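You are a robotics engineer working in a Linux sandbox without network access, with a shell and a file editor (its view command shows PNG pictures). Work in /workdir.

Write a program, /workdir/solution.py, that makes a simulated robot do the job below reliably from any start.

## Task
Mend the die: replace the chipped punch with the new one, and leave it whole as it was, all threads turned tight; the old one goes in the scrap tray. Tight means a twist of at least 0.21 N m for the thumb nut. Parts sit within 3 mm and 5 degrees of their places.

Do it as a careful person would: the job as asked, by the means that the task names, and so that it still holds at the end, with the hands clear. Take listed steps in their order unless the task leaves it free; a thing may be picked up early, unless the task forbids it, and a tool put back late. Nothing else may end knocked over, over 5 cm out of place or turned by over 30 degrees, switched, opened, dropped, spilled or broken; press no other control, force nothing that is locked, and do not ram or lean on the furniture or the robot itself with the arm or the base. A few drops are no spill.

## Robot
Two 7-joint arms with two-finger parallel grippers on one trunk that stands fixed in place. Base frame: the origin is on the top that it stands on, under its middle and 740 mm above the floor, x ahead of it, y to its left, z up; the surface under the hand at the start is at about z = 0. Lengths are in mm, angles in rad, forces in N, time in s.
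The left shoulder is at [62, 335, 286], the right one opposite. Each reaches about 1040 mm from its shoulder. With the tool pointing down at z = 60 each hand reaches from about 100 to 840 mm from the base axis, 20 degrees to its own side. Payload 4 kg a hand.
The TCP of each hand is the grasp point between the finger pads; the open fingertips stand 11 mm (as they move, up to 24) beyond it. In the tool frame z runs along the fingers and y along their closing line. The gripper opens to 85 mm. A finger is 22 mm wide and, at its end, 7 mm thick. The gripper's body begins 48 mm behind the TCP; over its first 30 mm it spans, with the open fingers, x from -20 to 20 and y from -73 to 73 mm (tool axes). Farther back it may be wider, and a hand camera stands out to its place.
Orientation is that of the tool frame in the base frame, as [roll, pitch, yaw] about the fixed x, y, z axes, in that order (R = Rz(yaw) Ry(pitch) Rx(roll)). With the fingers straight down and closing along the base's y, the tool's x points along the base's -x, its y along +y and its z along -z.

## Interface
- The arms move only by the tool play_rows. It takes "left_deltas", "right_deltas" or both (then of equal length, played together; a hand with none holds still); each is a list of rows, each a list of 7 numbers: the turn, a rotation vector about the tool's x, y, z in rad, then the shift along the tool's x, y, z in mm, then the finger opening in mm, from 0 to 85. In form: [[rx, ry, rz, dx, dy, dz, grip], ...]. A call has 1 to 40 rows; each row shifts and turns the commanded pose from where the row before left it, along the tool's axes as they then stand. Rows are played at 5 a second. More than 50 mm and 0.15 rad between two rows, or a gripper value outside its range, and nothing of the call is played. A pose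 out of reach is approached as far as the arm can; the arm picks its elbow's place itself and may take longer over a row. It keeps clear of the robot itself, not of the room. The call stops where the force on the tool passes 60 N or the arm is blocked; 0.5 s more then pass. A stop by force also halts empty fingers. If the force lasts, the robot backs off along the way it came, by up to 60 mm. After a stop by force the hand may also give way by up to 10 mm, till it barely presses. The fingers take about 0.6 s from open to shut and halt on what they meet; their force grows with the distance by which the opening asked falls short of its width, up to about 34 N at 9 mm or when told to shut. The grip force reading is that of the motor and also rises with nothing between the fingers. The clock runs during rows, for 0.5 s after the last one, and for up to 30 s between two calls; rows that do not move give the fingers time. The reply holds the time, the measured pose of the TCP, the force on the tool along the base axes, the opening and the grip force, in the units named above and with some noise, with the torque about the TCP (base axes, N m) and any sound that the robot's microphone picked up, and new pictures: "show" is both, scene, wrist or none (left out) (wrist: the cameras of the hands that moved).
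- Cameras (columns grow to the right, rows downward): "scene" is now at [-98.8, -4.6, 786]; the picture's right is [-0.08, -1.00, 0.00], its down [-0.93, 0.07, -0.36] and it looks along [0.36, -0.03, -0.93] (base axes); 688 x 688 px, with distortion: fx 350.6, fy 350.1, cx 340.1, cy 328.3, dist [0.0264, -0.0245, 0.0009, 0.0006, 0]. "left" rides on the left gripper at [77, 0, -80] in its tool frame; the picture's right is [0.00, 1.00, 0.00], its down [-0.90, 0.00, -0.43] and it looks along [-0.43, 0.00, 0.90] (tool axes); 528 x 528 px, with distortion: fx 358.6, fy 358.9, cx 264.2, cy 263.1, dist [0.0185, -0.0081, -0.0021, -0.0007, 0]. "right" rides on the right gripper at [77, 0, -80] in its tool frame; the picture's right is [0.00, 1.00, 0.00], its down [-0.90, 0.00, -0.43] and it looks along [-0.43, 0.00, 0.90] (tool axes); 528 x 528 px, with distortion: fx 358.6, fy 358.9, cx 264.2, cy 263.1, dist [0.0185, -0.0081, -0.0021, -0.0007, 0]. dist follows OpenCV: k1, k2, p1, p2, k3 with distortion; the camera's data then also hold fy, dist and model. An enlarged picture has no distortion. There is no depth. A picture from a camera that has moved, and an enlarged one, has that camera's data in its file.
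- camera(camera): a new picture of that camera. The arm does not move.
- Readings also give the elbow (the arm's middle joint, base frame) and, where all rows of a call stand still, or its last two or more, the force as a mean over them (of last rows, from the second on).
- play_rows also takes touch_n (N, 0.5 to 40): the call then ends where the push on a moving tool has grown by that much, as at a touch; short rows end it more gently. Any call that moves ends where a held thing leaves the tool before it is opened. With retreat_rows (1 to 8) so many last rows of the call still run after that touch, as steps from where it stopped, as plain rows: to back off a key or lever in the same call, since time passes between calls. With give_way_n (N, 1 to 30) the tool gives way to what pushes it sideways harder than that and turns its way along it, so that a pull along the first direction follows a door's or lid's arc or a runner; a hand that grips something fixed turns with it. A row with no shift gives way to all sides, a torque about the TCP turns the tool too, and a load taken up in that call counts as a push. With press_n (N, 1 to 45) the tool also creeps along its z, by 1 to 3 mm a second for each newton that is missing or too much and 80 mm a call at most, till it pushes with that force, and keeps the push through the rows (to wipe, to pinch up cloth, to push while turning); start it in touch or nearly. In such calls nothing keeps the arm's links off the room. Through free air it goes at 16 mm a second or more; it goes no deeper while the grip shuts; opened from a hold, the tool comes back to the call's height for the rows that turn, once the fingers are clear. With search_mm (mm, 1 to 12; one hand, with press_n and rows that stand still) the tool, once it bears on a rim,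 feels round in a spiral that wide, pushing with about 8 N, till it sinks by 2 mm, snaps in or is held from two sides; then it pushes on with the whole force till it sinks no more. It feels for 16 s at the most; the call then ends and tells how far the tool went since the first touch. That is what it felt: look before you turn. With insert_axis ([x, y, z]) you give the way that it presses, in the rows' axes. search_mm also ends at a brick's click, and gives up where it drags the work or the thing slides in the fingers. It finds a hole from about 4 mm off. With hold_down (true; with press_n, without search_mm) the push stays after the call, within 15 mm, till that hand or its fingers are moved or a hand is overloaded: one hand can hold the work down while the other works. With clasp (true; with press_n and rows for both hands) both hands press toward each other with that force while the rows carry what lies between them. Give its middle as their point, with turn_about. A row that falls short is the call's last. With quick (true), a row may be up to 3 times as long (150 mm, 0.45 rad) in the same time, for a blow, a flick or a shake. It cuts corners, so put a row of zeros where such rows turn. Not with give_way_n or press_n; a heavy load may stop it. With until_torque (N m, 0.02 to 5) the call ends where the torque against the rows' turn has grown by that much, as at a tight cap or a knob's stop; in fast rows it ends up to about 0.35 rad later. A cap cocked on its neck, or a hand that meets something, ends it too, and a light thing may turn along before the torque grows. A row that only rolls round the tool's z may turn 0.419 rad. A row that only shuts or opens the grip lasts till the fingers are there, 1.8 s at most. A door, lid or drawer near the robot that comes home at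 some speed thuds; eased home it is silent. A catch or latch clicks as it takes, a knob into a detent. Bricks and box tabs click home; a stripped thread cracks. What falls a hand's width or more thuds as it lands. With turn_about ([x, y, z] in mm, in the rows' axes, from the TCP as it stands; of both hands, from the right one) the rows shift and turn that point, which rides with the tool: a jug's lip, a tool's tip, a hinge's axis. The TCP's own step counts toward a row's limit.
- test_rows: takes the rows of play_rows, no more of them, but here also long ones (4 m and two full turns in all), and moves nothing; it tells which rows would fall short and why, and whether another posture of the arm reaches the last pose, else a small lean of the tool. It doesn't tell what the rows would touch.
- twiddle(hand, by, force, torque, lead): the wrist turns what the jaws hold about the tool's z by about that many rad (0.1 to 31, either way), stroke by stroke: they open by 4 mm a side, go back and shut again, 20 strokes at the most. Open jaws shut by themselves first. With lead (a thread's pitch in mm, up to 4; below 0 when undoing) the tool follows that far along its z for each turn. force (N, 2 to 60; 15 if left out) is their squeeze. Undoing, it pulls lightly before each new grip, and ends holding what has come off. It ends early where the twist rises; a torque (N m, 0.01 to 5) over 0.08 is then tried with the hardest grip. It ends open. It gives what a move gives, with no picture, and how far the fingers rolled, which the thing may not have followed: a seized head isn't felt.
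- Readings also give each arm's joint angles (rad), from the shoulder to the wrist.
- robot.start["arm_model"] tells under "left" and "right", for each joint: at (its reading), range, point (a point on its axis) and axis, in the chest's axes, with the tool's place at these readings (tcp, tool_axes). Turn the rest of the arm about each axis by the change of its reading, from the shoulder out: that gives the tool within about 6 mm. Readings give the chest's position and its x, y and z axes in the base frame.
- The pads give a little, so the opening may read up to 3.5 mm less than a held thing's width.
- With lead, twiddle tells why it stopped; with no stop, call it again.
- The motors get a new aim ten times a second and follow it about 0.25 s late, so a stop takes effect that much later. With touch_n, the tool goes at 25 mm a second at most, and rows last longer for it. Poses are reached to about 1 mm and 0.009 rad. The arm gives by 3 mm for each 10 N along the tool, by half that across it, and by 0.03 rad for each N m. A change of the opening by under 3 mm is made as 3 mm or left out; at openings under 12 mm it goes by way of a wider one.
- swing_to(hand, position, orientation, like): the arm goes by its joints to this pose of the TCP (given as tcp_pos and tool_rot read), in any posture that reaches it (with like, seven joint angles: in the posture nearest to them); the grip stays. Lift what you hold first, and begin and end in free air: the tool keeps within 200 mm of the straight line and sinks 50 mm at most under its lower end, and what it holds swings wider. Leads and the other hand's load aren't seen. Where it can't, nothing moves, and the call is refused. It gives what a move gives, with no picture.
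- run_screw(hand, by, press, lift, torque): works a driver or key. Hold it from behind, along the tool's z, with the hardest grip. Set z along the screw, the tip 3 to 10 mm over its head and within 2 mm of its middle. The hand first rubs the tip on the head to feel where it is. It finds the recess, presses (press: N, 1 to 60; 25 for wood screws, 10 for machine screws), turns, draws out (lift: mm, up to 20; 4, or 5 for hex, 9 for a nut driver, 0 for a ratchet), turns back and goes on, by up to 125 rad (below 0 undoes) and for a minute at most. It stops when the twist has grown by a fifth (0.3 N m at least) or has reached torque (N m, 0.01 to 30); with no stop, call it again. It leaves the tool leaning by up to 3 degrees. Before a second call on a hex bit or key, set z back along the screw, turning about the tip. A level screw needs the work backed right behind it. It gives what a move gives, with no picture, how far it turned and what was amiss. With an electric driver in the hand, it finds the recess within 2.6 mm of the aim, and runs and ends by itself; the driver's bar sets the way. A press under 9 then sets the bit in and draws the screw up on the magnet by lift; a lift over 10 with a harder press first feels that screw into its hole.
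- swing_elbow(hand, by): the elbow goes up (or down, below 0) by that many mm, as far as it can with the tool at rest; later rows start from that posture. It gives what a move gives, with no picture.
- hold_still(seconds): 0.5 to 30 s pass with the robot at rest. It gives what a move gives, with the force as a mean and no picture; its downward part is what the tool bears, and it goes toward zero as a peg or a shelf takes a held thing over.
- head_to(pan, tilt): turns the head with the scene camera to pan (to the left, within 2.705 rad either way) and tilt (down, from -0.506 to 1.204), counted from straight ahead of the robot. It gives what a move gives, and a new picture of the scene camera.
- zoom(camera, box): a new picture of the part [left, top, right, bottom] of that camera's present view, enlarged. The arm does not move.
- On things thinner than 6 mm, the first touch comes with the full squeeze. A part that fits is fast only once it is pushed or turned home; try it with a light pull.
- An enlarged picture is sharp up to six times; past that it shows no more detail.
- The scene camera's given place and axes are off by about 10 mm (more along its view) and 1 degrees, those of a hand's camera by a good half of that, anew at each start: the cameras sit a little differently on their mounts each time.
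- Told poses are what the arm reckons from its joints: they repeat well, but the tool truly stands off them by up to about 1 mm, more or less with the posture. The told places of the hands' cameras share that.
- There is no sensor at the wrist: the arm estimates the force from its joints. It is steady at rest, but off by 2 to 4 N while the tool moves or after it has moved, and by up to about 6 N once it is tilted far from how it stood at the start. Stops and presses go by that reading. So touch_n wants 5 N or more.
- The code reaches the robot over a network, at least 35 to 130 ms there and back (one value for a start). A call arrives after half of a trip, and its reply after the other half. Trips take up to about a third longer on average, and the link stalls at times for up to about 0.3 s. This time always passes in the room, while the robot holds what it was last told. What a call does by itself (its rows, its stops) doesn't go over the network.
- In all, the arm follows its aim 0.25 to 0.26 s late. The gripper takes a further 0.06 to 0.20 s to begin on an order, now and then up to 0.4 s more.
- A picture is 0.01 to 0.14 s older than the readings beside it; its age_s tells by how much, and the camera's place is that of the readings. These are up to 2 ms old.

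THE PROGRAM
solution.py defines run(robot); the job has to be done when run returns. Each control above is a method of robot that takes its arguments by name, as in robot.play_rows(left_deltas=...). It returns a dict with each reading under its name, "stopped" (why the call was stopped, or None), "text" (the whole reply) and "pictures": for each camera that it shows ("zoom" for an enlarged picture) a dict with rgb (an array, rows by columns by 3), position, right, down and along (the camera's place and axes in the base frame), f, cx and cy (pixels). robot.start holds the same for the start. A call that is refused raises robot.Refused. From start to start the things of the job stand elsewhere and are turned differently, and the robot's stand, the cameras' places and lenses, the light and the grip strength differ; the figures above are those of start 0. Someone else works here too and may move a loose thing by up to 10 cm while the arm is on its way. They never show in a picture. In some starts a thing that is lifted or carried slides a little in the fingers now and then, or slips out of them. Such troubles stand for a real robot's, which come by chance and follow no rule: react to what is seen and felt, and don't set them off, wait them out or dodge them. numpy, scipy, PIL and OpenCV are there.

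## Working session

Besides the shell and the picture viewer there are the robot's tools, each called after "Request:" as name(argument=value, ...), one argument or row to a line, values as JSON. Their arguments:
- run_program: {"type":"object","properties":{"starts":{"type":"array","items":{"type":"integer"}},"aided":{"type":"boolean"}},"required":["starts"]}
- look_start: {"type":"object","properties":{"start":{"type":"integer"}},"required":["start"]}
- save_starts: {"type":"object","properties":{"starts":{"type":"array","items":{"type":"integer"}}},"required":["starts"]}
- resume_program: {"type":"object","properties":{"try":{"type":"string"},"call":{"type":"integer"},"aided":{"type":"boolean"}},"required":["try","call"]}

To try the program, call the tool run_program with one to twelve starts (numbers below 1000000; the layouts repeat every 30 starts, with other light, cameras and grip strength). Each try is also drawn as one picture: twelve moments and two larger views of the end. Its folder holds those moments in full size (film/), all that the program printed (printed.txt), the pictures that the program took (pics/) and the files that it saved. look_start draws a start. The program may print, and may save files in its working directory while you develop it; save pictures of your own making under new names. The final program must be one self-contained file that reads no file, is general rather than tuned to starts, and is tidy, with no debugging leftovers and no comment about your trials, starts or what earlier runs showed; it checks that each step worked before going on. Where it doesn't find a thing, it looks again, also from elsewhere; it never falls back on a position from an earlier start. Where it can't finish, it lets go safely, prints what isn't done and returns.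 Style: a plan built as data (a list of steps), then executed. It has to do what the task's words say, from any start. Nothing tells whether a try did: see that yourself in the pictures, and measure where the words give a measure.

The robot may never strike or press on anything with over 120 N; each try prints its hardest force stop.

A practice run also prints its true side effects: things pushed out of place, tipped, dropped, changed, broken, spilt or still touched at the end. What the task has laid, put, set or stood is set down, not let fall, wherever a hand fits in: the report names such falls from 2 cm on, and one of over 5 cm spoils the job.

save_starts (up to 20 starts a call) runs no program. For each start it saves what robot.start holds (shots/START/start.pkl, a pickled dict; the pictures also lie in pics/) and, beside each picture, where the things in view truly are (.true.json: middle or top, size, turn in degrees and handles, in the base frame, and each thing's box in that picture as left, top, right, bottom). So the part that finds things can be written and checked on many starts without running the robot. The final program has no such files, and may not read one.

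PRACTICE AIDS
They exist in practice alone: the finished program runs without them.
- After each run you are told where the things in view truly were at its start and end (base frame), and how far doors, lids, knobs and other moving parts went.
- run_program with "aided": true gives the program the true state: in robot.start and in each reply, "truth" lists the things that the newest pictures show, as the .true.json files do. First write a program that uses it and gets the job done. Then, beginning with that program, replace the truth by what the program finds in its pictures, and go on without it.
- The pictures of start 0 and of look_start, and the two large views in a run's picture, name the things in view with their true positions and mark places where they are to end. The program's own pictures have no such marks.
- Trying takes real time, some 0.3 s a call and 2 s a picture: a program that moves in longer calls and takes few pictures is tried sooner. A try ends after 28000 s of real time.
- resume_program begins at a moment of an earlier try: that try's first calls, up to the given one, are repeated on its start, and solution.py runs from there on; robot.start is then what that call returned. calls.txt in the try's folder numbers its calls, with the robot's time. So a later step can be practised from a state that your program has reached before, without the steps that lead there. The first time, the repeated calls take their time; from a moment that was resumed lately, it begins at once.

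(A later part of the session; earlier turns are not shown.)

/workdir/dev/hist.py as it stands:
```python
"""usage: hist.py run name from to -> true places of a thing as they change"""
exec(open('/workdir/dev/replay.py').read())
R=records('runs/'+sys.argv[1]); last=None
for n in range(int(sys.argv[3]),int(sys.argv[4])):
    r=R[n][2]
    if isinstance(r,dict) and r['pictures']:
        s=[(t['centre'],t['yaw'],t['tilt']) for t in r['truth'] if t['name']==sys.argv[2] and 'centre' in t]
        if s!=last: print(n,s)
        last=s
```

Request:
run_program(
  starts=[60,63,70,73,104,76,78,81,82,75,71,80],
  aided=true,
)

```text
start 60: the program ran to its end; ended at 1414 s after 826 calls; force stops 0; side effects: none; picture: runs/018_start60/film.png
truly, at the start (base frame, mm): die base middle [202.0, 14.0, 57.0], turned -140.0 degrees; punch plate middle [202.0, 14.0, 65.0], turned -140.0 degrees; punch middle [230.0, -116.0, 22.0], turned 126.0 degrees; backing plate middle [202.0, 14.0, 79.0], turned -140.0 degrees; shank plate middle [202.0, 14.0, 106.0], turned -140.0 degrees; thumb nut middle [242.0, 47.0, 105.0], turned -140.0 degrees; thumb nut middle [162.0, -19.0, 105.0], turned -140.0 degrees; scrap tray top [123.0, -172.0, 4.0], turned -17.0 degrees; leaflet middle [510.0, -52.0, 133.0], turned -104.0 degrees
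truly, at the end (base frame, mm): die base middle [203.0, 14.0, 57.0], turned -140.0 degrees; die spring middle [163.0, -19.0, 40.0], turned -140.0 degrees; punch plate middle [203.0, 14.0, 65.0], turned -140.0 degrees; punch middle [202.0, 14.0, 62.0], turned 46.0 degrees; backing plate middle [203.0, 14.0, 79.0], turned -140.0 degrees; shank plate middle [203.0, 15.0, 106.0], turned -140.0 degrees; thumb nut middle [243.0, 48.0, 105.0], turned -136.0 degrees; thumb nut middle [163.0, -19.0, 105.0], turned -100.0 degrees; chipped punch middle [123.0, -174.0, 26.0], turned -92.0 degrees; scrap tray top [123.0, -172.0, 4.0], turned -17.0 degrees
[0 t0] look round
[10 t24] take stock of the bench
[36 t71] find the scrap tray
[36 t71] find the new punch
[54 t91] unscrew the first nut
[150 t277] unscrew the second nut
[245 t467] lift off the shank plate
[280 t512] lift off the backing plate
[314 t558] put the chipped punch in the scrap tray
[371 t656] put in the new punch
[400 t699] put back the backing plate
[433 t744] put back the shank plate
[482 t818] screw the first nut on tight
[671 t1134] screw the second nut on tight
[821 t1404] take the hands away
[826 t1414] The die is mended.

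start 63: the program ran to its end; ended at 1291 s after 764 calls; force stops 0; side effects: none; picture: runs/018_start63/film.png
truly, at the start (base frame, mm): die base middle [179.0, -96.0, 57.0], turned -38.0 degrees; punch plate middle [179.0, -96.0, 65.0], turned -38.0 degrees; punch middle [201.0, -396.0, 22.0], turned -140.0 degrees; backing plate middle [179.0, -96.0, 79.0], turned -38.0 degrees; shank plate middle [179.0, -96.0, 106.0], turned -38.0 degrees; thumb nut middle [138.0, -64.0, 105.0], turned -38.0 degrees; thumb nut middle [220.0, -128.0, 105.0], turned -38.0 degrees; scrap tray top [407.0, -435.0, 4.0], turned -78.0 degrees; leaflet middle [373.0, 45.0, 133.0], turned -57.0 degrees; scrap tray middle [407.0, -435.0, 13.0], turned -78.0 degrees
truly, at the end (base frame, mm): die base middle [178.0, -96.0, 57.0], turned -38.0 degrees; die spring middle [137.0, -64.0, 40.0], turned -37.0 degrees; die spring middle [219.0, -127.0, 40.0], turned -38.0 degrees; punch plate middle [178.0, -95.0, 65.0], turned -38.0 degrees; backing plate middle [178.0, -96.0, 79.0], turned -38.0 degrees; shank plate middle [178.0, -96.0, 106.0], turned -38.0 degrees; thumb nut middle [137.0, -64.0, 105.0], turned 49.0 degrees; thumb nut middle [219.0, -128.0, 105.0], turned 2.0 degrees; chipped punch middle [408.0, -435.0, 26.0], turned 163.0 degrees; scrap tray top [407.0, -435.0, 4.0], turned -78.0 degrees; leaflet middle [373.0, 45.0, 133.0], turned -57.0 degrees
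[0 t0] look round
[10 t22] take stock of the bench
[29 t60] find the scrap tray
[29 t60] find the new punch
[45 t75] unscrew the first nut
[143 t263] unscrew the second nut
[236 t444] lift off the shank plate
[269 t489] lift off the backing plate
[302 t536] put the chipped punch in the scrap tray
[351 t611] put in the new punch
[382 t660]   the new punch is not where it was
[392 t676] put back the backing plate
[422 t717] put back the shank plate
[456 t766] screw the first nut on tight
[615 t1037] screw the second nut on tight
[760 t1284] take the hands away
[764 t1291] The die is mended.

start 70: the program ran to its end; ended at 1392 s after 815 calls; force stops 0; side effects: none; picture: runs/018_start70/film.png
truly, at the start (base frame, mm): die base middle [231.0, -240.0, 57.0], turned -49.0 degrees; die spring middle [197.0, -201.0, 40.0], turned -49.0 degrees; die spring middle [265.0, -279.0, 40.0], turned -49.0 degrees; punch plate middle [231.0, -240.0, 65.0], turned -49.0 degrees; punch middle [483.0, -276.0, 22.0], turned 105.0 degrees; backing plate middle [231.0, -240.0, 79.0], turned -49.0 degrees; shank plate middle [231.0, -240.0, 106.0], turned -49.0 degrees; thumb nut middle [197.0, -201.0, 105.0], turned -49.0 degrees; thumb nut middle [265.0, -279.0, 105.0], turned -49.0 degrees; scrap tray top [259.0, -501.0, 4.0], turned -11.0 degrees; leaflet middle [396.0, 46.0, 133.0], turned -53.0 degrees; scrap tray middle [259.0, -501.0, 13.0], turned -11.0 degrees
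truly, at the end (base frame, mm): die base middle [231.0, -240.0, 57.0], turned -49.0 degrees; die spring middle [197.0, -201.0, 40.0], turned -49.0 degrees; die spring middle [264.0, -279.0, 40.0], turned -49.0 degrees; punch plate middle [230.0, -240.0, 65.0], turned -49.0 degrees; punch middle [230.0, -240.0, 62.0], turned 115.0 degrees; backing plate middle [231.0, -240.0, 79.0], turned -49.0 degrees; shank plate middle [230.0, -240.0, 106.0], turned -49.0 degrees; thumb nut middle [197.0, -200.0, 105.0], turned 31.0 degrees; thumb nut middle [264.0, -279.0, 105.0], turned 8.0 degrees; chipped punch middle [260.0, -502.0, 26.0], turned -41.0 degrees; scrap tray top [259.0, -501.0, 4.0], turned -11.0 degrees; leaflet middle [396.0, 46.0, 133.0], turned -53.0 degrees
[0 t0] look round
[9 t23] take stock of the bench
[33 t70] find the scrap tray
[33 t70] find the new punch
[49 t87] unscrew the first nut
[136 t266] unscrew the second nut
[230 t452] lift off the shank plate
[262 t496] lift off the backing plate
[299 t546] put the chipped punch in the scrap tray
[358 t642] put in the new punch
[389 t688] put back the backing plate
[488 t836] put back the shank plate
[520 t879] screw the first nut on tight
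[672 t1134] screw the second nut on tight
[810 t1381] take the hands away
[815 t1392] The die is mended.

start 73: the program ran to its end; ended at 1482 s after 872 calls; force stops 0; side effects: none; picture: runs/018_start73/film.png
truly, at the start (base frame, mm): die base middle [231.0, -60.0, 57.0], turned 98.0 degrees; punch plate middle [231.0, -60.0, 65.0], turned 98.0 degrees; punch middle [66.0, -126.0, 22.0], turned -57.0 degrees; backing plate middle [231.0, -60.0, 79.0], turned 98.0 degrees; shank plate middle [231.0, -60.0, 106.0], turned 98.0 degrees; thumb nut middle [238.0, -112.0, 105.0], turned 98.0 degrees; thumb nut middle [224.0, -9.0, 105.0], turned 98.0 degrees; scrap tray top [129.0, 176.0, 4.0], turned 79.0 degrees; scrap tray middle [129.0, 176.0, 13.0], turned 79.0 degrees
truly, at the end (base frame, mm): die base middle [230.0, -60.0, 57.0], turned 98.0 degrees; die spring middle [237.0, -112.0, 40.0], turned 98.0 degrees; punch plate middle [230.0, -61.0, 65.0], turned 98.0 degrees; backing plate middle [230.0, -61.0, 79.0], turned 98.0 degrees; shank plate middle [230.0, -61.0, 106.0], turned 97.0 degrees; thumb nut middle [237.0, -112.0, 105.0], turned 159.0 degrees; thumb nut middle [223.0, -9.0, 105.0], turned 156.0 degrees; chipped punch middle [130.0, 180.0, 26.0], turned 94.0 degrees; scrap tray top [129.0, 176.0, 4.0], turned 79.0 degrees
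[0 t0] look round
[10 t23] take stock of the bench
[34 t67] find the scrap tray
[34 t67] find the new punch
[53 t88] unscrew the first nut
[148 t271] unscrew the second nut
[249 t460] lift off the shank plate
[283 t504] lift off the backing plate
[330 t573] put the chipped punch in the scrap tray
[388 t666] put in the new punch
[423 t722] put back the backing plate
[466 t786] put back the shank plate
[518 t859] screw the first nut on tight
[711 t1192] screw the second nut on tight
[868 t1473] take the hands away
[872 t1481] The die is mended.

start 104: the program ran to its end; ended at 1344 s after 800 calls; force stops 0; side effects: none; picture: runs/018_start104/film.png
truly, at the start (base frame, mm): die base middle [21.0, -149.0, 57.0], turned 98.0 degrees; punch plate middle [21.0, -149.0, 65.0], turned 98.0 degrees; punch middle [-14.0, 156.0, 6.0], turned -55.0 degrees; backing plate middle [21.0, -149.0, 79.0], turned 98.0 degrees; shank plate middle [21.0, -149.0, 106.0], turned 98.0 degrees; thumb nut middle [29.0, -200.0, 105.0], turned 98.0 degrees; thumb nut middle [14.0, -97.0, 105.0], turned 98.0 degrees; scrap tray top [185.0, -70.0, 4.0], turned -96.0 degrees
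truly, at the end (base frame, mm): die base middle [21.0, -149.0, 57.0], turned 98.0 degrees; punch plate middle [21.0, -149.0, 65.0], turned 98.0 degrees; pilot pin middle [24.0, -171.0, 62.0], turned 98.0 degrees; pilot pin middle [18.0, -128.0, 62.0], turned 98.0 degrees; punch middle [21.0, -150.0, 62.0], turned 57.0 degrees; backing plate middle [-160.0, -320.0, 9.0], turned 1.0 degrees; shank plate middle [221.0, -261.0, 18.0], turned 90.0 degrees; thumb nut middle [-60.0, -259.0, 8.0], turned 144.0 degrees; thumb nut middle [142.0, -200.0, 8.0], turned 37.0 degrees; chipped punch middle [186.0, -72.0, 26.0], turned 114.0 degrees; scrap tray top [185.0, -70.0, 4.0], turned -96.0 degrees
[0 t0] look round
[10 t24] take stock of the bench
[34 t70] find the scrap tray
[34 t70] find the new punch
[55 t101] unscrew the first nut
[162 t292] unscrew the second nut
[363 t586] lift off the shank plate
[399 t636] lift off the backing plate
[441 t698] put the chipped punch in the scrap tray
[474 t744] put in the new punch
[540 t856] put back the backing plate
[560 t884]   the left arm finds no way there
[592 t938]   neither hand gets at the backing plate
[604 t967]   neither hand gets at the backing plate
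[637 t1025]   neither hand gets at the backing plate
[651 t1049]   the fingers did not close on the backing plate
[663 t1075]   neither hand gets at the backing plate
[675 t1104]   neither hand gets at the backing plate
[709 t1170]   neither hand gets at the backing plate
[721 t1200]   neither hand gets at the backing plate
[740 t1235]   the fingers did not close on the backing plate
[752 t1261]   neither hand gets at the backing plate
[790 t1324]   the fingers did not close on the backing plate
[800 t1344] Not done: put back the backing plate; put back the shank plate; screw the first nut on tight; screw the second nut on tight; take the hands away.

start 76: the program ran to its end; ended at 1390 s after 815 calls; force stops 0; side effects: none; picture: runs/018_start76/film.png
truly, at the start (base frame, mm): die base middle [174.0, -187.0, 57.0], turned -8.0 degrees; punch plate middle [174.0, -187.0, 65.0], turned -8.0 degrees; punch middle [312.0, -421.0, 22.0], turned 166.0 degrees; backing plate middle [174.0, -187.0, 79.0], turned -8.0 degrees; shank plate middle [174.0, -187.0, 106.0], turned -8.0 degrees; thumb nut middle [122.0, -179.0, 105.0], turned -8.0 degrees; thumb nut middle [225.0, -194.0, 105.0], turned -8.0 degrees; scrap tray top [434.0, -520.0, 4.0], turned -44.0 degrees; leaflet middle [478.0, -94.0, 133.0], turned -36.0 degrees; scrap tray middle [434.0, -520.0, 13.0], turned -44.0 degrees
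truly, at the end (base frame, mm): die base middle [175.0, -187.0, 57.0], turned -8.0 degrees; die spring middle [123.0, -180.0, 40.0], turned -8.0 degrees; punch plate middle [175.0, -187.0, 65.0], turned -8.0 degrees; backing plate middle [175.0, -187.0, 79.0], turned -8.0 degrees; shank plate middle [174.0, -187.0, 106.0], turned -8.0 degrees; thumb nut middle [123.0, -180.0, 105.0], turned 63.0 degrees; thumb nut middle [226.0, -194.0, 105.0], turned 83.0 degrees; chipped punch middle [436.0, -521.0, 26.0], turned -30.0 degrees; scrap tray top [434.0, -520.0, 4.0], turned -44.0 degrees
[0 t0] look round
[9 t22] take stock of the bench
[30 t63] find the scrap tray
[30 t63] find the new punch
[47 t81] unscrew the first nut
[146 t273] unscrew the second nut
[235 t448] lift off the shank plate
[271 t499] lift off the backing plate
[312 t564] put the chipped punch in the scrap tray
[370 t655] put in the new punch
[398 t693] put back the backing plate
[440 t756] put back the shank plate
[477 t815] screw the first nut on tight
[653 t1113] screw the second nut on tight
[810 t1380] take the hands away
[815 t1390] The die is mended.

start 78: the program ran to its end; ended at 1289 s after 769 calls; force stops 0; side effects: none; picture: runs/018_start78/film.png
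truly, at the start (base frame, mm): die base middle [151.0, -51.0, 57.0], turned 124.0 degrees; punch plate middle [151.0, -51.0, 65.0], turned 124.0 degrees; punch middle [49.0, -206.0, 22.0], turned 138.0 degrees; backing plate middle [151.0, -51.0, 79.0], turned 124.0 degrees; shank plate middle [151.0, -51.0, 106.0], turned 124.0 degrees; thumb nut middle [180.0, -94.0, 105.0], turned 124.0 degrees; thumb nut middle [122.0, -8.0, 105.0], turned 124.0 degrees; scrap tray top [203.0, 188.0, 4.0], turned 66.0 degrees
truly, at the end (base frame, mm): die base middle [152.0, -51.0, 57.0], turned 123.0 degrees; die spring middle [180.0, -94.0, 40.0], turned 123.0 degrees; punch plate middle [152.0, -51.0, 65.0], turned 123.0 degrees; backing plate middle [152.0, -51.0, 79.0], turned 124.0 degrees; shank plate middle [152.0, -50.0, 106.0], turned 123.0 degrees; thumb nut middle [180.0, -94.0, 105.0], turned -130.0 degrees; thumb nut middle [123.0, -7.0, 105.0], turned -97.0 degrees; chipped punch middle [203.0, 191.0, 26.0], turned 82.0 degrees; scrap tray top [203.0, 188.0, 4.0], turned 66.0 degrees
[0 t0] look round
[11 t24] take stock of the bench
[35 t67] find the scrap tray
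[35 t67] find the new punch
[54 t86] unscrew the first nut
[152 t275] unscrew the second nut
[241 t447] lift off the shank plate
[276 t488] lift off the backing plate
[306 t529] put the chipped punch in the scrap tray
[361 t614] put in the new punch
[397 t676] put back the backing plate
[427 t717] put back the shank plate
[460 t758] screw the first nut on tight
[608 t1018] screw the second nut on tight
[765 t1281] take the hands away
[769 t1289] The die is mended.

start 81: the program ran to its end; ended at 1401 s after 824 calls; force stops 0; side effects: none; picture: runs/018_start81/film.png
truly, at the start (base frame, mm): die base middle [150.0, -70.0, 57.0], turned 84.0 degrees; punch plate middle [150.0, -70.0, 65.0], turned 84.0 degrees; punch middle [112.0, 49.0, 22.0], turned -27.0 degrees; backing plate middle [150.0, -70.0, 79.0], turned 84.0 degrees; shank plate middle [150.0, -70.0, 106.0], turned 84.0 degrees; thumb nut middle [145.0, -121.0, 105.0], turned 84.0 degrees; thumb nut middle [155.0, -18.0, 105.0], turned 84.0 degrees; scrap tray top [192.0, 198.0, 4.0], turned 87.0 degrees; scrap tray middle [192.0, 198.0, 13.0], turned 87.0 degrees
truly, at the end (base frame, mm): die base middle [151.0, -69.0, 57.0], turned 84.0 degrees; die spring middle [146.0, -121.0, 40.0], turned 84.0 degrees; die spring middle [157.0, -18.0, 40.0], turned 84.0 degrees; punch plate middle [151.0, -69.0, 65.0], turned 84.0 degrees; backing plate middle [151.0, -69.0, 79.0], turned 84.0 degrees; shank plate middle [151.0, -69.0, 106.0], turned 84.0 degrees; thumb nut middle [146.0, -121.0, 105.0], turned 84.0 degrees; thumb nut middle [157.0, -18.0, 105.0], turned 138.0 degrees; chipped punch middle [192.0, 197.0, 26.0], turned 88.0 degrees; scrap tray top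 [192.0, 198.0, 4.0], turned 87.0 degrees
[0 t0] look round
[9 t23] take stock of the bench
[35 t70] find the scrap tray
[35 t70] find the new punch
[54 t92] unscrew the first nut
[134 t252]   the left arm was stopped: stopped in row 2 (left hand): the held thing left the tool; the commanded pose is now the measured one
[208 t370] unscrew the second nut
[296 t547] lift off the shank plate
[338 t609] lift off the backing plate
[373 t653] put the chipped punch in the scrap tray
[411 t714] put in the new punch
[439 t752] put back the backing plate
[483 t819] put back the shank plate
[524 t871] screw the first nut on tight
[676 t1130] screw the second nut on tight
[818 t1389] take the hands away
[824 t1401] The die is mended.

start 82: the program ran to its end; ended at 1825 s after 1248 calls; force stops 0; side effects: none; picture: runs/018_start82/film.png
truly, at the start (base frame, mm): die base middle [166.0, -193.0, 57.0], turned 27.0 degrees; punch plate middle [166.0, -193.0, 65.0], turned 27.0 degrees; punch middle [270.0, -366.0, 22.0], turned 37.0 degrees; backing plate middle [166.0, -193.0, 79.0], turned 27.0 degrees; shank plate middle [166.0, -193.0, 106.0], turned 27.0 degrees; thumb nut middle [120.0, -217.0, 105.0], turned 27.0 degrees; thumb nut middle [212.0, -170.0, 105.0], turned 27.0 degrees; scrap tray top [346.0, -547.0, 4.0], turned -75.0 degrees; leaflet middle [428.0, -129.0, 133.0], turned -39.0 degrees; scrap tray middle [346.0, -547.0, 13.0], turned -75.0 degrees
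truly, at the end (base frame, mm): die base middle [165.0, -193.0, 57.0], turned 27.0 degrees; die spring middle [118.0, -216.0, 40.0], turned 27.0 degrees; punch plate middle [165.0, -193.0, 65.0], turned 26.0 degrees; backing plate middle [165.0, -193.0, 79.0], turned 26.0 degrees; shank plate middle [165.0, -193.0, 106.0], turned 27.0 degrees; thumb nut middle [118.0, -216.0, 105.0], turned -60.0 degrees; thumb nut middle [211.0, -170.0, 105.0], turned 120.0 degrees; chipped punch middle [349.0, -548.0, 26.0], turned -45.0 degrees; scrap tray top [346.0, -547.0, 4.0], turned -75.0 degrees; leaflet middle [428.0, -129.0, 133.0], turned -39.0 degrees
[0 t0] look round
[10 t24] take stock of the bench
[32 t67] find the scrap tray
[32 t67] find the new punch
[48 t83] unscrew the first nut
[276 t404] unscrew the second nut
[370 t589] lift off the shank plate
[406 t638] lift off the backing plate
[444 t692] put the chipped punch in the scrap tray
[500 t781] put in the new punch
[529 t822] put back the backing plate
[574 t887] put back the shank plate
[628 t969] screw the first nut on tight
[1077 t1529] screw the second nut on tight
[1243 t1814] take the hands away
[1248 t1824] The die is mended.

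start 75: the program ran to its end; ended at 1395 s after 870 calls; force stops 0; side effects: none; picture: runs/018_start75/film.png
truly, at the start (base frame, mm): die base middle [258.0, -113.0, 57.0], turned -45.0 degrees; punch plate middle [258.0, -113.0, 65.0], turned -45.0 degrees; punch middle [142.0, -237.0, 22.0], turned -178.0 degrees; backing plate middle [258.0, -113.0, 79.0], turned -45.0 degrees; shank plate middle [258.0, -113.0, 106.0], turned -45.0 degrees; thumb nut middle [222.0, -75.0, 105.0], turned -45.0 degrees; thumb nut middle [295.0, -150.0, 105.0], turned -45.0 degrees; scrap tray top [317.0, -496.0, 4.0], turned -12.0 degrees; leaflet middle [491.0, -110.0, 133.0], turned -46.0 degrees; scrap tray middle [317.0, -496.0, 13.0], turned -12.0 degrees
truly, at the end (base frame, mm): die base middle [258.0, -112.0, 57.0], turned -46.0 degrees; die spring middle [222.0, -75.0, 40.0], turned -46.0 degrees; punch plate middle [259.0, -113.0, 65.0], turned -45.0 degrees; backing plate middle [258.0, -112.0, 79.0], turned -45.0 degrees; shank plate middle [258.0, -112.0, 106.0], turned -45.0 degrees; thumb nut middle [222.0, -75.0, 105.0], turned 33.0 degrees; thumb nut middle [295.0, -150.0, 105.0], turned -21.0 degrees; chipped punch middle [318.0, -496.0, 26.0], turned 138.0 degrees; scrap tray top [317.0, -496.0, 4.0], turned -12.0 degrees
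[0 t0] look round
[10 t23] take stock of the bench
[31 t62] find the scrap tray
[31 t62] find the new punch
[48 t81] unscrew the first nut
[137 t258] unscrew the second nut
[231 t436] lift off the shank plate
[268 t487] lift off the backing plate
[302 t534] put the chipped punch in the scrap tray
[355 t615] put in the new punch
[388 t663] put back the backing plate
[449 t747] put back the shank plate
[535 t869] screw the first nut on tight
[706 t1126] screw the second nut on tight
[866 t1386] take the hands away
[870 t1395] The die is mended.

start 71: the program ran to its end; ended at 1573 s after 916 calls; force stops 0; side effects: none; picture: runs/018_start71/film.png
truly, at the start (base frame, mm): die base middle [124.0, -71.0, 57.0], turned 96.0 degrees; punch plate middle [124.0, -71.0, 65.0], turned 96.0 degrees; punch middle [62.0, 50.0, 22.0], turned -178.0 degrees; backing plate middle [124.0, -71.0, 79.0], turned 96.0 degrees; shank plate middle [124.0, -71.0, 106.0], turned 96.0 degrees; thumb nut middle [129.0, -122.0, 105.0], turned 96.0 degrees; thumb nut middle [119.0, -19.0, 105.0], turned 96.0 degrees; scrap tray top [188.0, 144.0, 4.0], turned 159.0 degrees
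truly, at the end (base frame, mm): die base middle [123.0, -70.0, 57.0], turned 95.0 degrees; die spring middle [128.0, -122.0, 40.0], turned 95.0 degrees; punch plate middle [123.0, -70.0, 65.0], turned 95.0 degrees; backing plate middle [123.0, -71.0, 79.0], turned 95.0 degrees; shank plate middle [124.0, -70.0, 106.0], turned 95.0 degrees; thumb nut middle [128.0, -122.0, 105.0], turned 167.0 degrees; thumb nut middle [118.0, -18.0, 105.0], turned -80.0 degrees; chipped punch middle [190.0, 143.0, 26.0], turned 130.0 degrees; scrap tray top [188.0, 144.0, 4.0], turned 159.0 degrees
[0 t0] look round
[11 t26] take stock of the bench
[35 t72] find the scrap tray
[35 t72] find the new punch
[67 t106] unscrew the first nut
[163 t293] unscrew the second nut
[256 t480] lift off the shank plate
[292 t530] lift off the backing plate
[329 t581] put the chipped punch in the scrap tray
[362 t626] put in the new punch
[415 t718] put back the backing plate
[456 t783] put back the shank plate
[516 t875] screw the first nut on tight
[524 t886]   the first nut has moved
[722 t1218] screw the second nut on tight
[911 t1561] take the hands away
[916 t1572] The die is mended.

start 80: the program ran to its end; ended at 1387 s after 806 calls; force stops 0; side effects: none; picture: runs/018_start80/film.png
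truly, at the start (base frame, mm): die base middle [135.0, -138.0, 57.0], turned 25.0 degrees; punch plate middle [135.0, -138.0, 65.0], turned 25.0 degrees; punch middle [62.0, -250.0, 22.0], turned 21.0 degrees; backing plate middle [135.0, -138.0, 79.0], turned 25.0 degrees; shank plate middle [135.0, -138.0, 106.0], turned 25.0 degrees; thumb nut middle [88.0, -160.0, 105.0], turned 25.0 degrees; thumb nut middle [182.0, -116.0, 105.0], turned 25.0 degrees; scrap tray top [330.0, -515.0, 4.0], turned -59.0 degrees; leaflet middle [322.0, 19.0, 133.0], turned -52.0 degrees; scrap tray middle [330.0, -515.0, 13.0], turned -59.0 degrees
truly, at the end (base frame, mm): die base middle [134.0, -138.0, 57.0], turned 25.0 degrees; punch plate middle [134.0, -137.0, 65.0], turned 25.0 degrees; backing plate middle [134.0, -138.0, 79.0], turned 25.0 degrees; shank plate middle [134.0, -138.0, 106.0], turned 25.0 degrees; thumb nut middle [87.0, -160.0, 105.0], turned 130.0 degrees; thumb nut middle [181.0, -116.0, 105.0], turned 63.0 degrees; chipped punch middle [332.0, -515.0, 26.0], turned -45.0 degrees; scrap tray top [330.0, -515.0, 4.0], turned -59.0 degrees; leaflet middle [322.0, 19.0, 133.0], turned -52.0 degrees
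[0 t0] look round
[10 t24] take stock of the bench
[31 t64] find the scrap tray
[31 t64] find the new punch
[48 t82] unscrew the first nut
[140 t265] unscrew the second nut
[232 t444] lift off the shank plate
[267 t497] lift off the backing plate
[300 t548] put the chipped punch in the scrap tray
[358 t641] put in the new punch
[398 t715] put back the backing plate
[453 t798] put back the shank plate
[491 t857] screw the first nut on tight
[636 t1103] screw the second nut on tight
[802 t1379] take the hands away
[806 t1387] The die is mended.
```

```bash
cd /workdir; export OMP_NUM_THREADS=1 OPENBLAS_NUM_THREADS=1; python3 dev/hist.py 018_start104 'backing plate' 399 800 | tr '\n' ' '; echo;  awk '/## put back the backing/,0' runs/018_start104/log.txt | sed 's/play_rows .play<//' | cut -c1-165 | sed -n '1,24p;100,125p'
```

```text
399 [([21.0, -149.0, 79.0], 98.0, 0)] 419 [([21.0, -150.0, 136.0], 98.0, 0)] 430 [([-122.0, -267.0, 145.0], 30.0, 5)] 434 [([-119.0, -381.0, 154.0], 60.0, 0)] 436 [([-119.0, -380.0, 22.0], 60.0, 1)] 441 [([-120.0, -380.0, 9.0], 61.0, 0)] 558 [([-120.0, -380.0, 25.0], 61.0, 0)] 562 [([-120.0, -380.0, 158.0], 61.0, 0)] 569 [([-71.0, -273.0, 154.0], -60.0, 15)] 574 [([-160.0, -321.0, 153.0], 1.0, 1)] 576 [([-160.0, -320.0, 22.0], 1.0, 1)] 582 [([-160.0, -320.0, 9.0], 1.0, 0)] 
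## put back the backing plate
541 t857.9 R1783 open<hover<take] l [20.9, -149.2, 141.2] rot [-3.14, 0.01, -1.43] F [1.8, 2.2, 0.1] tz 0.1 gap 57.6 gf 0.0  
542 t859.1 R1784 follow<move<travel] l [20.6, -149.6, 170.5] rot [-3.14, 0.01, -1.43] F [0.7, 0.0, 0.5] tz 0.05 gap 57.6 gf 0.1  
543 t861.6 R1786 swing_to [swing<travel<get_over<hover] l [22.4, -114.0, 385.4] rot [3.14, 0.0, -1.4] F [1.0, -1.5, 0.6] tz 0.15 gap 57.6 gf 0.1  
544 t864.0 R1787 swing_to [swing<travel<get_over<hover] l [-34.8, -105.3, 385.1] rot [-3.14, 0.0, -2.1] F [0.1, 0.3, 1.4] tz 0.04 gap 57.6 gf 0.1  
545 t866.4 R1789 swing_to [swing<travel<get_over<hover] l [-119.8, -378.0, 171.0] rot [-3.14, -0.26, -2.08] F [0.0, -1.8, 1.3] tz 0.1 gap 57.6 gf 0.1  
546 t866.4 R1789 test_rows [accepts<travel<get_over<hover] every row is in reach  
547 t866.4 R1789 zoom [view<locate<hover<take] left [143, 145, 383, 385]  
548 t871.9 R1793 approach<straddle<take] l [-119.6, -379.4, 58.4] rot [3.14, -0.27, -2.08] F [0.6, 0.8, 0.9] tz 0.27 gap 57.6 gf 0.1  
549 t871.9 R1793 zoom [view<locate<straddle<take] left [55, 108, 474, 527]  
550 t873.1 R1794 follow<move<align] l [-118.5, -378.2, 58.2] rot [-3.14, -0.26, -2.08] F [0.9, -1.2, -0.8] tz 0.24 gap 57.6 gf 0.1  
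551 t874.1 R1795 follow<move<align] l [-119.7, -378.4, 58.5] rot [-3.14, -0.26, -2.08] F [1.4, -1.8, 0.6] tz 0.19 gap 57.6 gf 0.0  
552 t875.1 R1796 follow<move<align] l [-119.6, -378.4, 58.5] rot [-3.14, -0.26, -2.08] F [1.3, -2.0, 0.7] tz 0.18 gap 57.6 gf 0.1  
553 t878.0 R1798 feel<straddle<take] l [-119.2, -379.0, 26.5] rot [-3.14, -0.26, -2.08] F [0.1, 0.6, 0.2] tz 0.21 gap 57.6 gf 0.0  
554 t879.7 R1800 shut<take<bring] l [-119.2, -379.0, 26.7] rot [-3.14, -0.26, -2.08] F [1.4, -0.8, 0.3] tz 0.14 gap 44.0 gf 38.0  
555 t880.7 R1804 shut<take<bring] l [-119.2, -379.0, 26.7] rot [-3.14, -0.26, -2.08] F [0.6, -0.7, 1.8] tz 0.18 gap 44.0 gf 37.5  
556 t882.8 R1807 feel<lift<draw] l [-119.1, -378.4, 32.6] rot [-3.14, -0.26, -2.08] F [1.4, -0.5, -2.1] tz 0.11 gap 44.0 gf 38.1  
557 t884.2 R1809 feel<lift<draw] l [-119.2, -378.4, 42.6] rot [-3.14, -0.26, -2.08] F [2.4, 0.4, -0.1] tz -0.13 gap 44.0 gf 38.2  
558 t884.2 R1810 zoom [view<check_hold<put<bring] left [10, 14, 523, 527]  
559 swing_to REFUSED it found no way there; nothing moved
560 swing_to REFUSED it found no way there; nothing moved
##   the left arm finds no way there
561 t890.8 R1819 feel<recover] l [-119.2, -378.5, 175.3] rot [-3.14, -0.26, -2.08] F [1.2, -0.4, -1.3] tz -0.06 gap 44.0 gf 38.3  
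562 t890.8 R1820 zoom [view<check_hold<put<set_aside] left [8, 10, 525, 527]  
636 t1025.3 R1942 test_rows [accepts<travel<get_over<hover] left hand would fall short: row 2, 3, 4, 5, 6 (row 2: the arm would meet the other arm; short by 8.0 mm a
637 swing_to REFUSED it found no way there; nothing moved
##   neither hand gets at the backing plate
638 t1026.6 R1943 open<hover<take] l [-159.4, -319.9, 171.3] rot [-3.14, 0.26, 0.01] F [0.4, -0.3, 1.2] tz 0.26 gap 57.6 gf 0.0  
639 t1031.9 R1946 swing_to [swing<travel<get_over<hover] l [-158.6, -320.3, 171.7] rot [2.88, -0.0, -1.56] F [0.7, 0.7, -0.7] tz 0.09 gap 57.6 gf 0.1  
640 t1037.3 R1949 swing_to [swing<travel<get_over<hover] l [-158.6, -319.9, 171.4] rot [3.14, -0.26, -3.14] F [1.2, -0.3, 0.9] tz 0.02 gap 57.6 gf 0.0  
641 t1037.3 R1949 test_rows [accepts<travel<get_over<hover] every row is in reach  
642 t1037.3 R1950 zoom [view<locate<hover<take] left [143, 146, 382, 385]  
643 t1042.2 R1952 approach<straddle<take] l [-158.6, -320.5, 136.6] rot [3.14, -0.26, -3.14] F [-0.5, 0.2, 0.0] tz 0.13 gap 57.6 gf 0.1  
644 t1042.2 R1953 zoom [view<locate<straddle<take] left [126, 137, 402, 413]  
645 t1043.2 R1954 follow<move<align] l [-158.7, -320.5, 136.8] rot [3.14, -0.26, -3.14] F [-0.6, 0.3, 0.1] tz 0.13 gap 57.6 gf 0.1  
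646 t1044.0 R1954 follow<move<align] l [-158.7, -320.5, 136.8] rot [3.14, -0.26, -3.14] F [-0.6, 0.3, 0.1] tz 0.13 gap 57.6 gf 0.0  
647 t1044.8 R1955 follow<move<align] l [-158.7, -320.5, 136.8] rot [3.14, -0.26, -3.14] F [-0.8, 0.2, 0.2] tz 0.13 gap 57.6 gf 0.1  
648 t1045.6 R1955 follow<move<align] l [-158.7, -320.5, 136.8] rot [3.14, -0.26, -3.14] F [-0.6, 0.1, 0.0] tz 0.12 gap 57.6 gf 0.0  
649 t1046.4 R1956 feel<straddle<take] l [-158.7, -320.5, 136.8] rot [3.14, -0.26, -3.14] F [-0.6, 0.2, 0.0] tz 0.12 gap 57.6 gf 0.1  
650 t1047.8 R1957 shut<take<bring] l [-158.7, -320.5, 136.8] rot [3.14, -0.26, -3.14] F [-0.5, 0.4, 0.0] tz 0.13 gap 0.0 gf 26.3  
651 t1048.8 R1958 shut<take<bring] l [-158.7, -320.5, 136.7] rot [3.14, -0.26, -3.14] F [-0.5, 0.3, -0.1] tz 0.13 gap 0.0 gf 26.0  
##   the fingers did not close on the backing plate
652 t1050.2 R1959 open<recover] l [-158.7, -320.5, 136.7] rot [3.14, -0.26, -3.14] F [-0.3, 0.2, 0.2] tz 0.13 gap 57.2 gf 0.1  
653 t1052.4 R1960 feel<recover] l [-159.4, -320.0, 175.7] rot [-3.14, -0.26, -3.14] F [0.8, -0.5, -1.3] tz 0.06 gap 57.2 gf 0.1  
654 t1053.5 R1961 open<hover<take] l [-159.3, -320.1, 175.4] rot [3.14, -0.26, -3.13] F [0.8, -0.3, -1.4] tz 0.06 gap 57.2 gf 0.1  
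655 t1058.2 R1964 swing_to [swing<travel<get_over<hover] l [-169.1, -297.7, 151.3] rot [2.9, 0.06, -1.61] F [-1.5, 1.5, 0.1] tz 0.13 gap 57.2 gf 0.1  
656 t1063.0 R1967 swing_to [swing<travel<get_over<hover] l [-158.8, -320.2, 171.7] rot [3.14, 0.26, 0.01] F [0.7, 0.1, 1.1] tz 0.06 gap 57.2 gf 0.0  
657 t1063.0 R1967 test_rows [accepts<travel<get_over<hover] left hand would fall short: row 3, 4, 5, 6 (row 3: the arm would meet the other arm; short by 29.0 mm and
658 swing_to REFUSED it found no way there; nothing moved
659 t1064.1 R1968 open<hover<take] l [-158.9, -320.1, 171.2] rot [-3.14, 0.26, 0.01] F [0.9, 0.1, 0.9] tz 0.07 gap 57.2 gf 0.0  
```

```bash
cd /workdir; awk '$1>=124 && $1<=142' runs/018_start81/log.txt | sed 's/play_rows .play<//' | cut -c1-175;  python3 dev/hist.py 018_start81 'thumb nut' 110 210 | cut -c1-120; for s in 60 63 70 73 104 76 78 81 82 75 71 80; do echo -n "$s: "; awk '/^## [a-z]/{st=$2" "$3" "$4" "$5} /feel<lower/{c[st]++; if(!(st in o)){o[st]=++n; nm[n]=st}} END{for(i=1;i<=n;i++) if(c[nm[i]]>1) printf "%s=%d; ",nm[i],c[nm[i]]; print ""}' runs/018_start$s/log.txt; done
```

```text
124 t229.5 R491 open<unscrew<take_off] l [146.7, -120.9, 131.2] rot [3.14, -0.0, 1.13] F [0.0, 0.8, 1.0] tz -0.05 gap 43.2 gf 0.0  
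125 t236.3 R495 roll<strokes<unscrew] l [146.9, -121.4, 131.2] rot [3.14, -0.0, 1.42] F [-0.6, -0.2, 0.8] tz -0.13 gap 43.2 gf 0.1  
126 t236.3 R495 zoom [view<locate<strokes<unscrew] left [148, 249, 357, 458]  
127 t237.5 R496 follow<move<align] l [147.2, -121.0, 132.3] rot [-3.14, 0.0, 1.42] F [-0.7, -0.1, 0.3] tz -0.13 gap 43.2 gf 0.0  
128 t238.7 R500 shut<unscrew<take_off] l [145.4, -120.7, 132.2] rot [-3.14, 0.0, 1.41] F [-3.5, 0.9, 3.5] tz -0.06 gap 29.9 gf 39.5  
129 t239.6 R505 shut<unscrew<take_off] l [145.4, -120.7, 132.2] rot [-3.14, 0.0, 1.41] F [-3.5, 0.9, 3.4] tz -0.06 gap 29.9 gf 39.4  
130 t246.6 R542 roll<unscrew<take_off] l [145.8, -121.0, 132.5] rot [-3.14, -0.0, 1.14] F [-2.7, 1.5, 2.7] tz 0.0 gap 29.9 gf 39.8  
131 t248.6 R553 feel<lift<draw] l [145.9, -120.6, 136.6] rot [-3.14, -0.0, 1.14] F [-2.7, -0.4, -2.2] tz 0.02 gap 29.9 gf 39.7  
132 t250.2 R558 feel<lift<draw] l [146.9, -121.5, 152.0] rot [-3.14, -0.0, 1.13] F [-1.6, 0.0, -0.8] tz -0.05 gap 29.9 gf 39.9  
133 t250.2 R559 zoom [view<check_hold<put<bring] left [160, 256, 352, 448]  
134 t251.8 R562 follow<move<travel] l [147.0, -121.0, 170.0] rot [-3.14, -0.0, 1.13] F [-0.7, -0.2, -0.5] tz -0.07 gap 0.0 gf 29.1 stopped in row 2 (left hand): the held thing
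135 t253.0 R563 open<recover] l [147.1, -120.9, 169.7] rot [-3.14, -0.0, 1.13] F [-0.7, -0.2, -0.4] tz -0.06 gap 43.2 gf 0.0  
136 t254.0 R563 feel<recover] l [146.8, -120.6, 174.9] rot [-3.14, -0.0, 1.13] F [-0.8, 0.2, -0.6] tz 0.0 gap 43.2 gf 0.0  
137 t257.9 R566 swing_to [swing<travel<travel<look_at] l [146.2, -120.2, 180.7] rot [-3.11, 0.02, -0.09] F [-0.5, 1.6, -1.5] tz -0.19 gap 43.2 gf 0.1  
138 t261.7 R568 swing_to [swing<travel<travel<look_at] l [151.4, -130.9, 204.7] rot [3.14, -0.0, -1.31] F [0.4, 0.1, -0.9] tz -0.14 gap 43.2 gf 0.0  
139 t261.7 R568 test_rows [accepts<travel<travel<look_at] every row is in reach  
140 t261.7 R569 zoom [view<sweep<searches<find] left [0, 0, 528, 528]  
141 t264.3 R571 follow<move<travel] l [151.3, -131.0, 270.6] rot [-3.14, -0.0, -1.3] F [0.3, -1.1, -1.1] tz -0.03 gap 43.2 gf 0.0  
142 t265.3 R572 swing_to [swing<travel<travel<look_at] l [148.0, -131.1, 294.5] rot [-3.14, -0.0, -1.31] F [0.9, 1.1, -1.0] tz -0.1 gap 43.5 gf 0.0  
114 [([145.0, -121.0, 111.0], 2.0, 0), ([155.0, -18.0, 105.0], 84.0, 0)]
126 [([145.0, -121.0, 113.0], -12.0, 0), ([155.0, -18.0, 105.0], 84.0, 0)]
133 [([147.0, -122.0, 132.0], -28.0, 1), ([155.0, -18.0, 105.0], 84.0, 0)]
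140 [([145.0, -121.0, 113.0], -20.0, 0), ([155.0, -18.0, 105.0], 84.0, 0)]
194 [([145.0, -122.0, 134.0], -17.0, 0), ([155.0, -18.0, 105.0], 84.0, 0)]
199 [([261.0, -59.0, 153.0], 139.0, 1), ([155.0, -18.0, 105.0], 84.0, 0)]
202 [([261.0, -59.0, 22.0], 139.0, 0), ([155.0, -18.0, 105.0], 84.0, 0)]
208 [([261.0, -59.0, 8.0], 139.0, 0), ([155.0, -18.0, 105.0], 84.0, 0)]
60: unscrew the first nut=2; put back the shank=2; 
63: screw the first nut=5; 
70: put back the backing=14; screw the first nut=3; 
73: put back the backing=2; put back the shank=4; 
104: put in the new=2; 
76: screw the first nut=3; screw the second nut=3; 
78: screw the second nut=2; 
81: put back the backing=2; put back the shank=2; 
82: put back the backing=2; put back the shank=5; screw the second nut=2; 
75: put back the backing=6; put back the shank=10; screw the first nut=8; 
71: put back the shank=6; screw the first nut=8; screw the second nut=4; 
80: put back the backing=5; screw the first nut=2; screw the second nut=6; 
```

```bash
cd /workdir; wc -l src/*; ls; ls runs | tail -30
```

```text
  322 src/a_base.py
  296 src/b_vision.py
  173 src/c_bench.py
  381 src/d_arm.py
  227 src/e_shop.py
  413 src/f_job.py
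 1812 total
__pycache__
data
dev
m.png
m2.png
m3.png
old
pics
rect0.png
rect15.png
runs
shots
solution.py
src
start0
016_start42
016_start44
016_start48
016_start49
016_start55
016_start56
017_start40
017_start41
017_start45
017_start46
017_start47
017_start50
017_start52
017_start54
017_start57
017_start58
017_start59
017_start74
018_start104
018_start60
018_start63
018_start70
018_start71
018_start73
018_start75
018_start76
018_start78
018_start80
018_start81
018_start82
```

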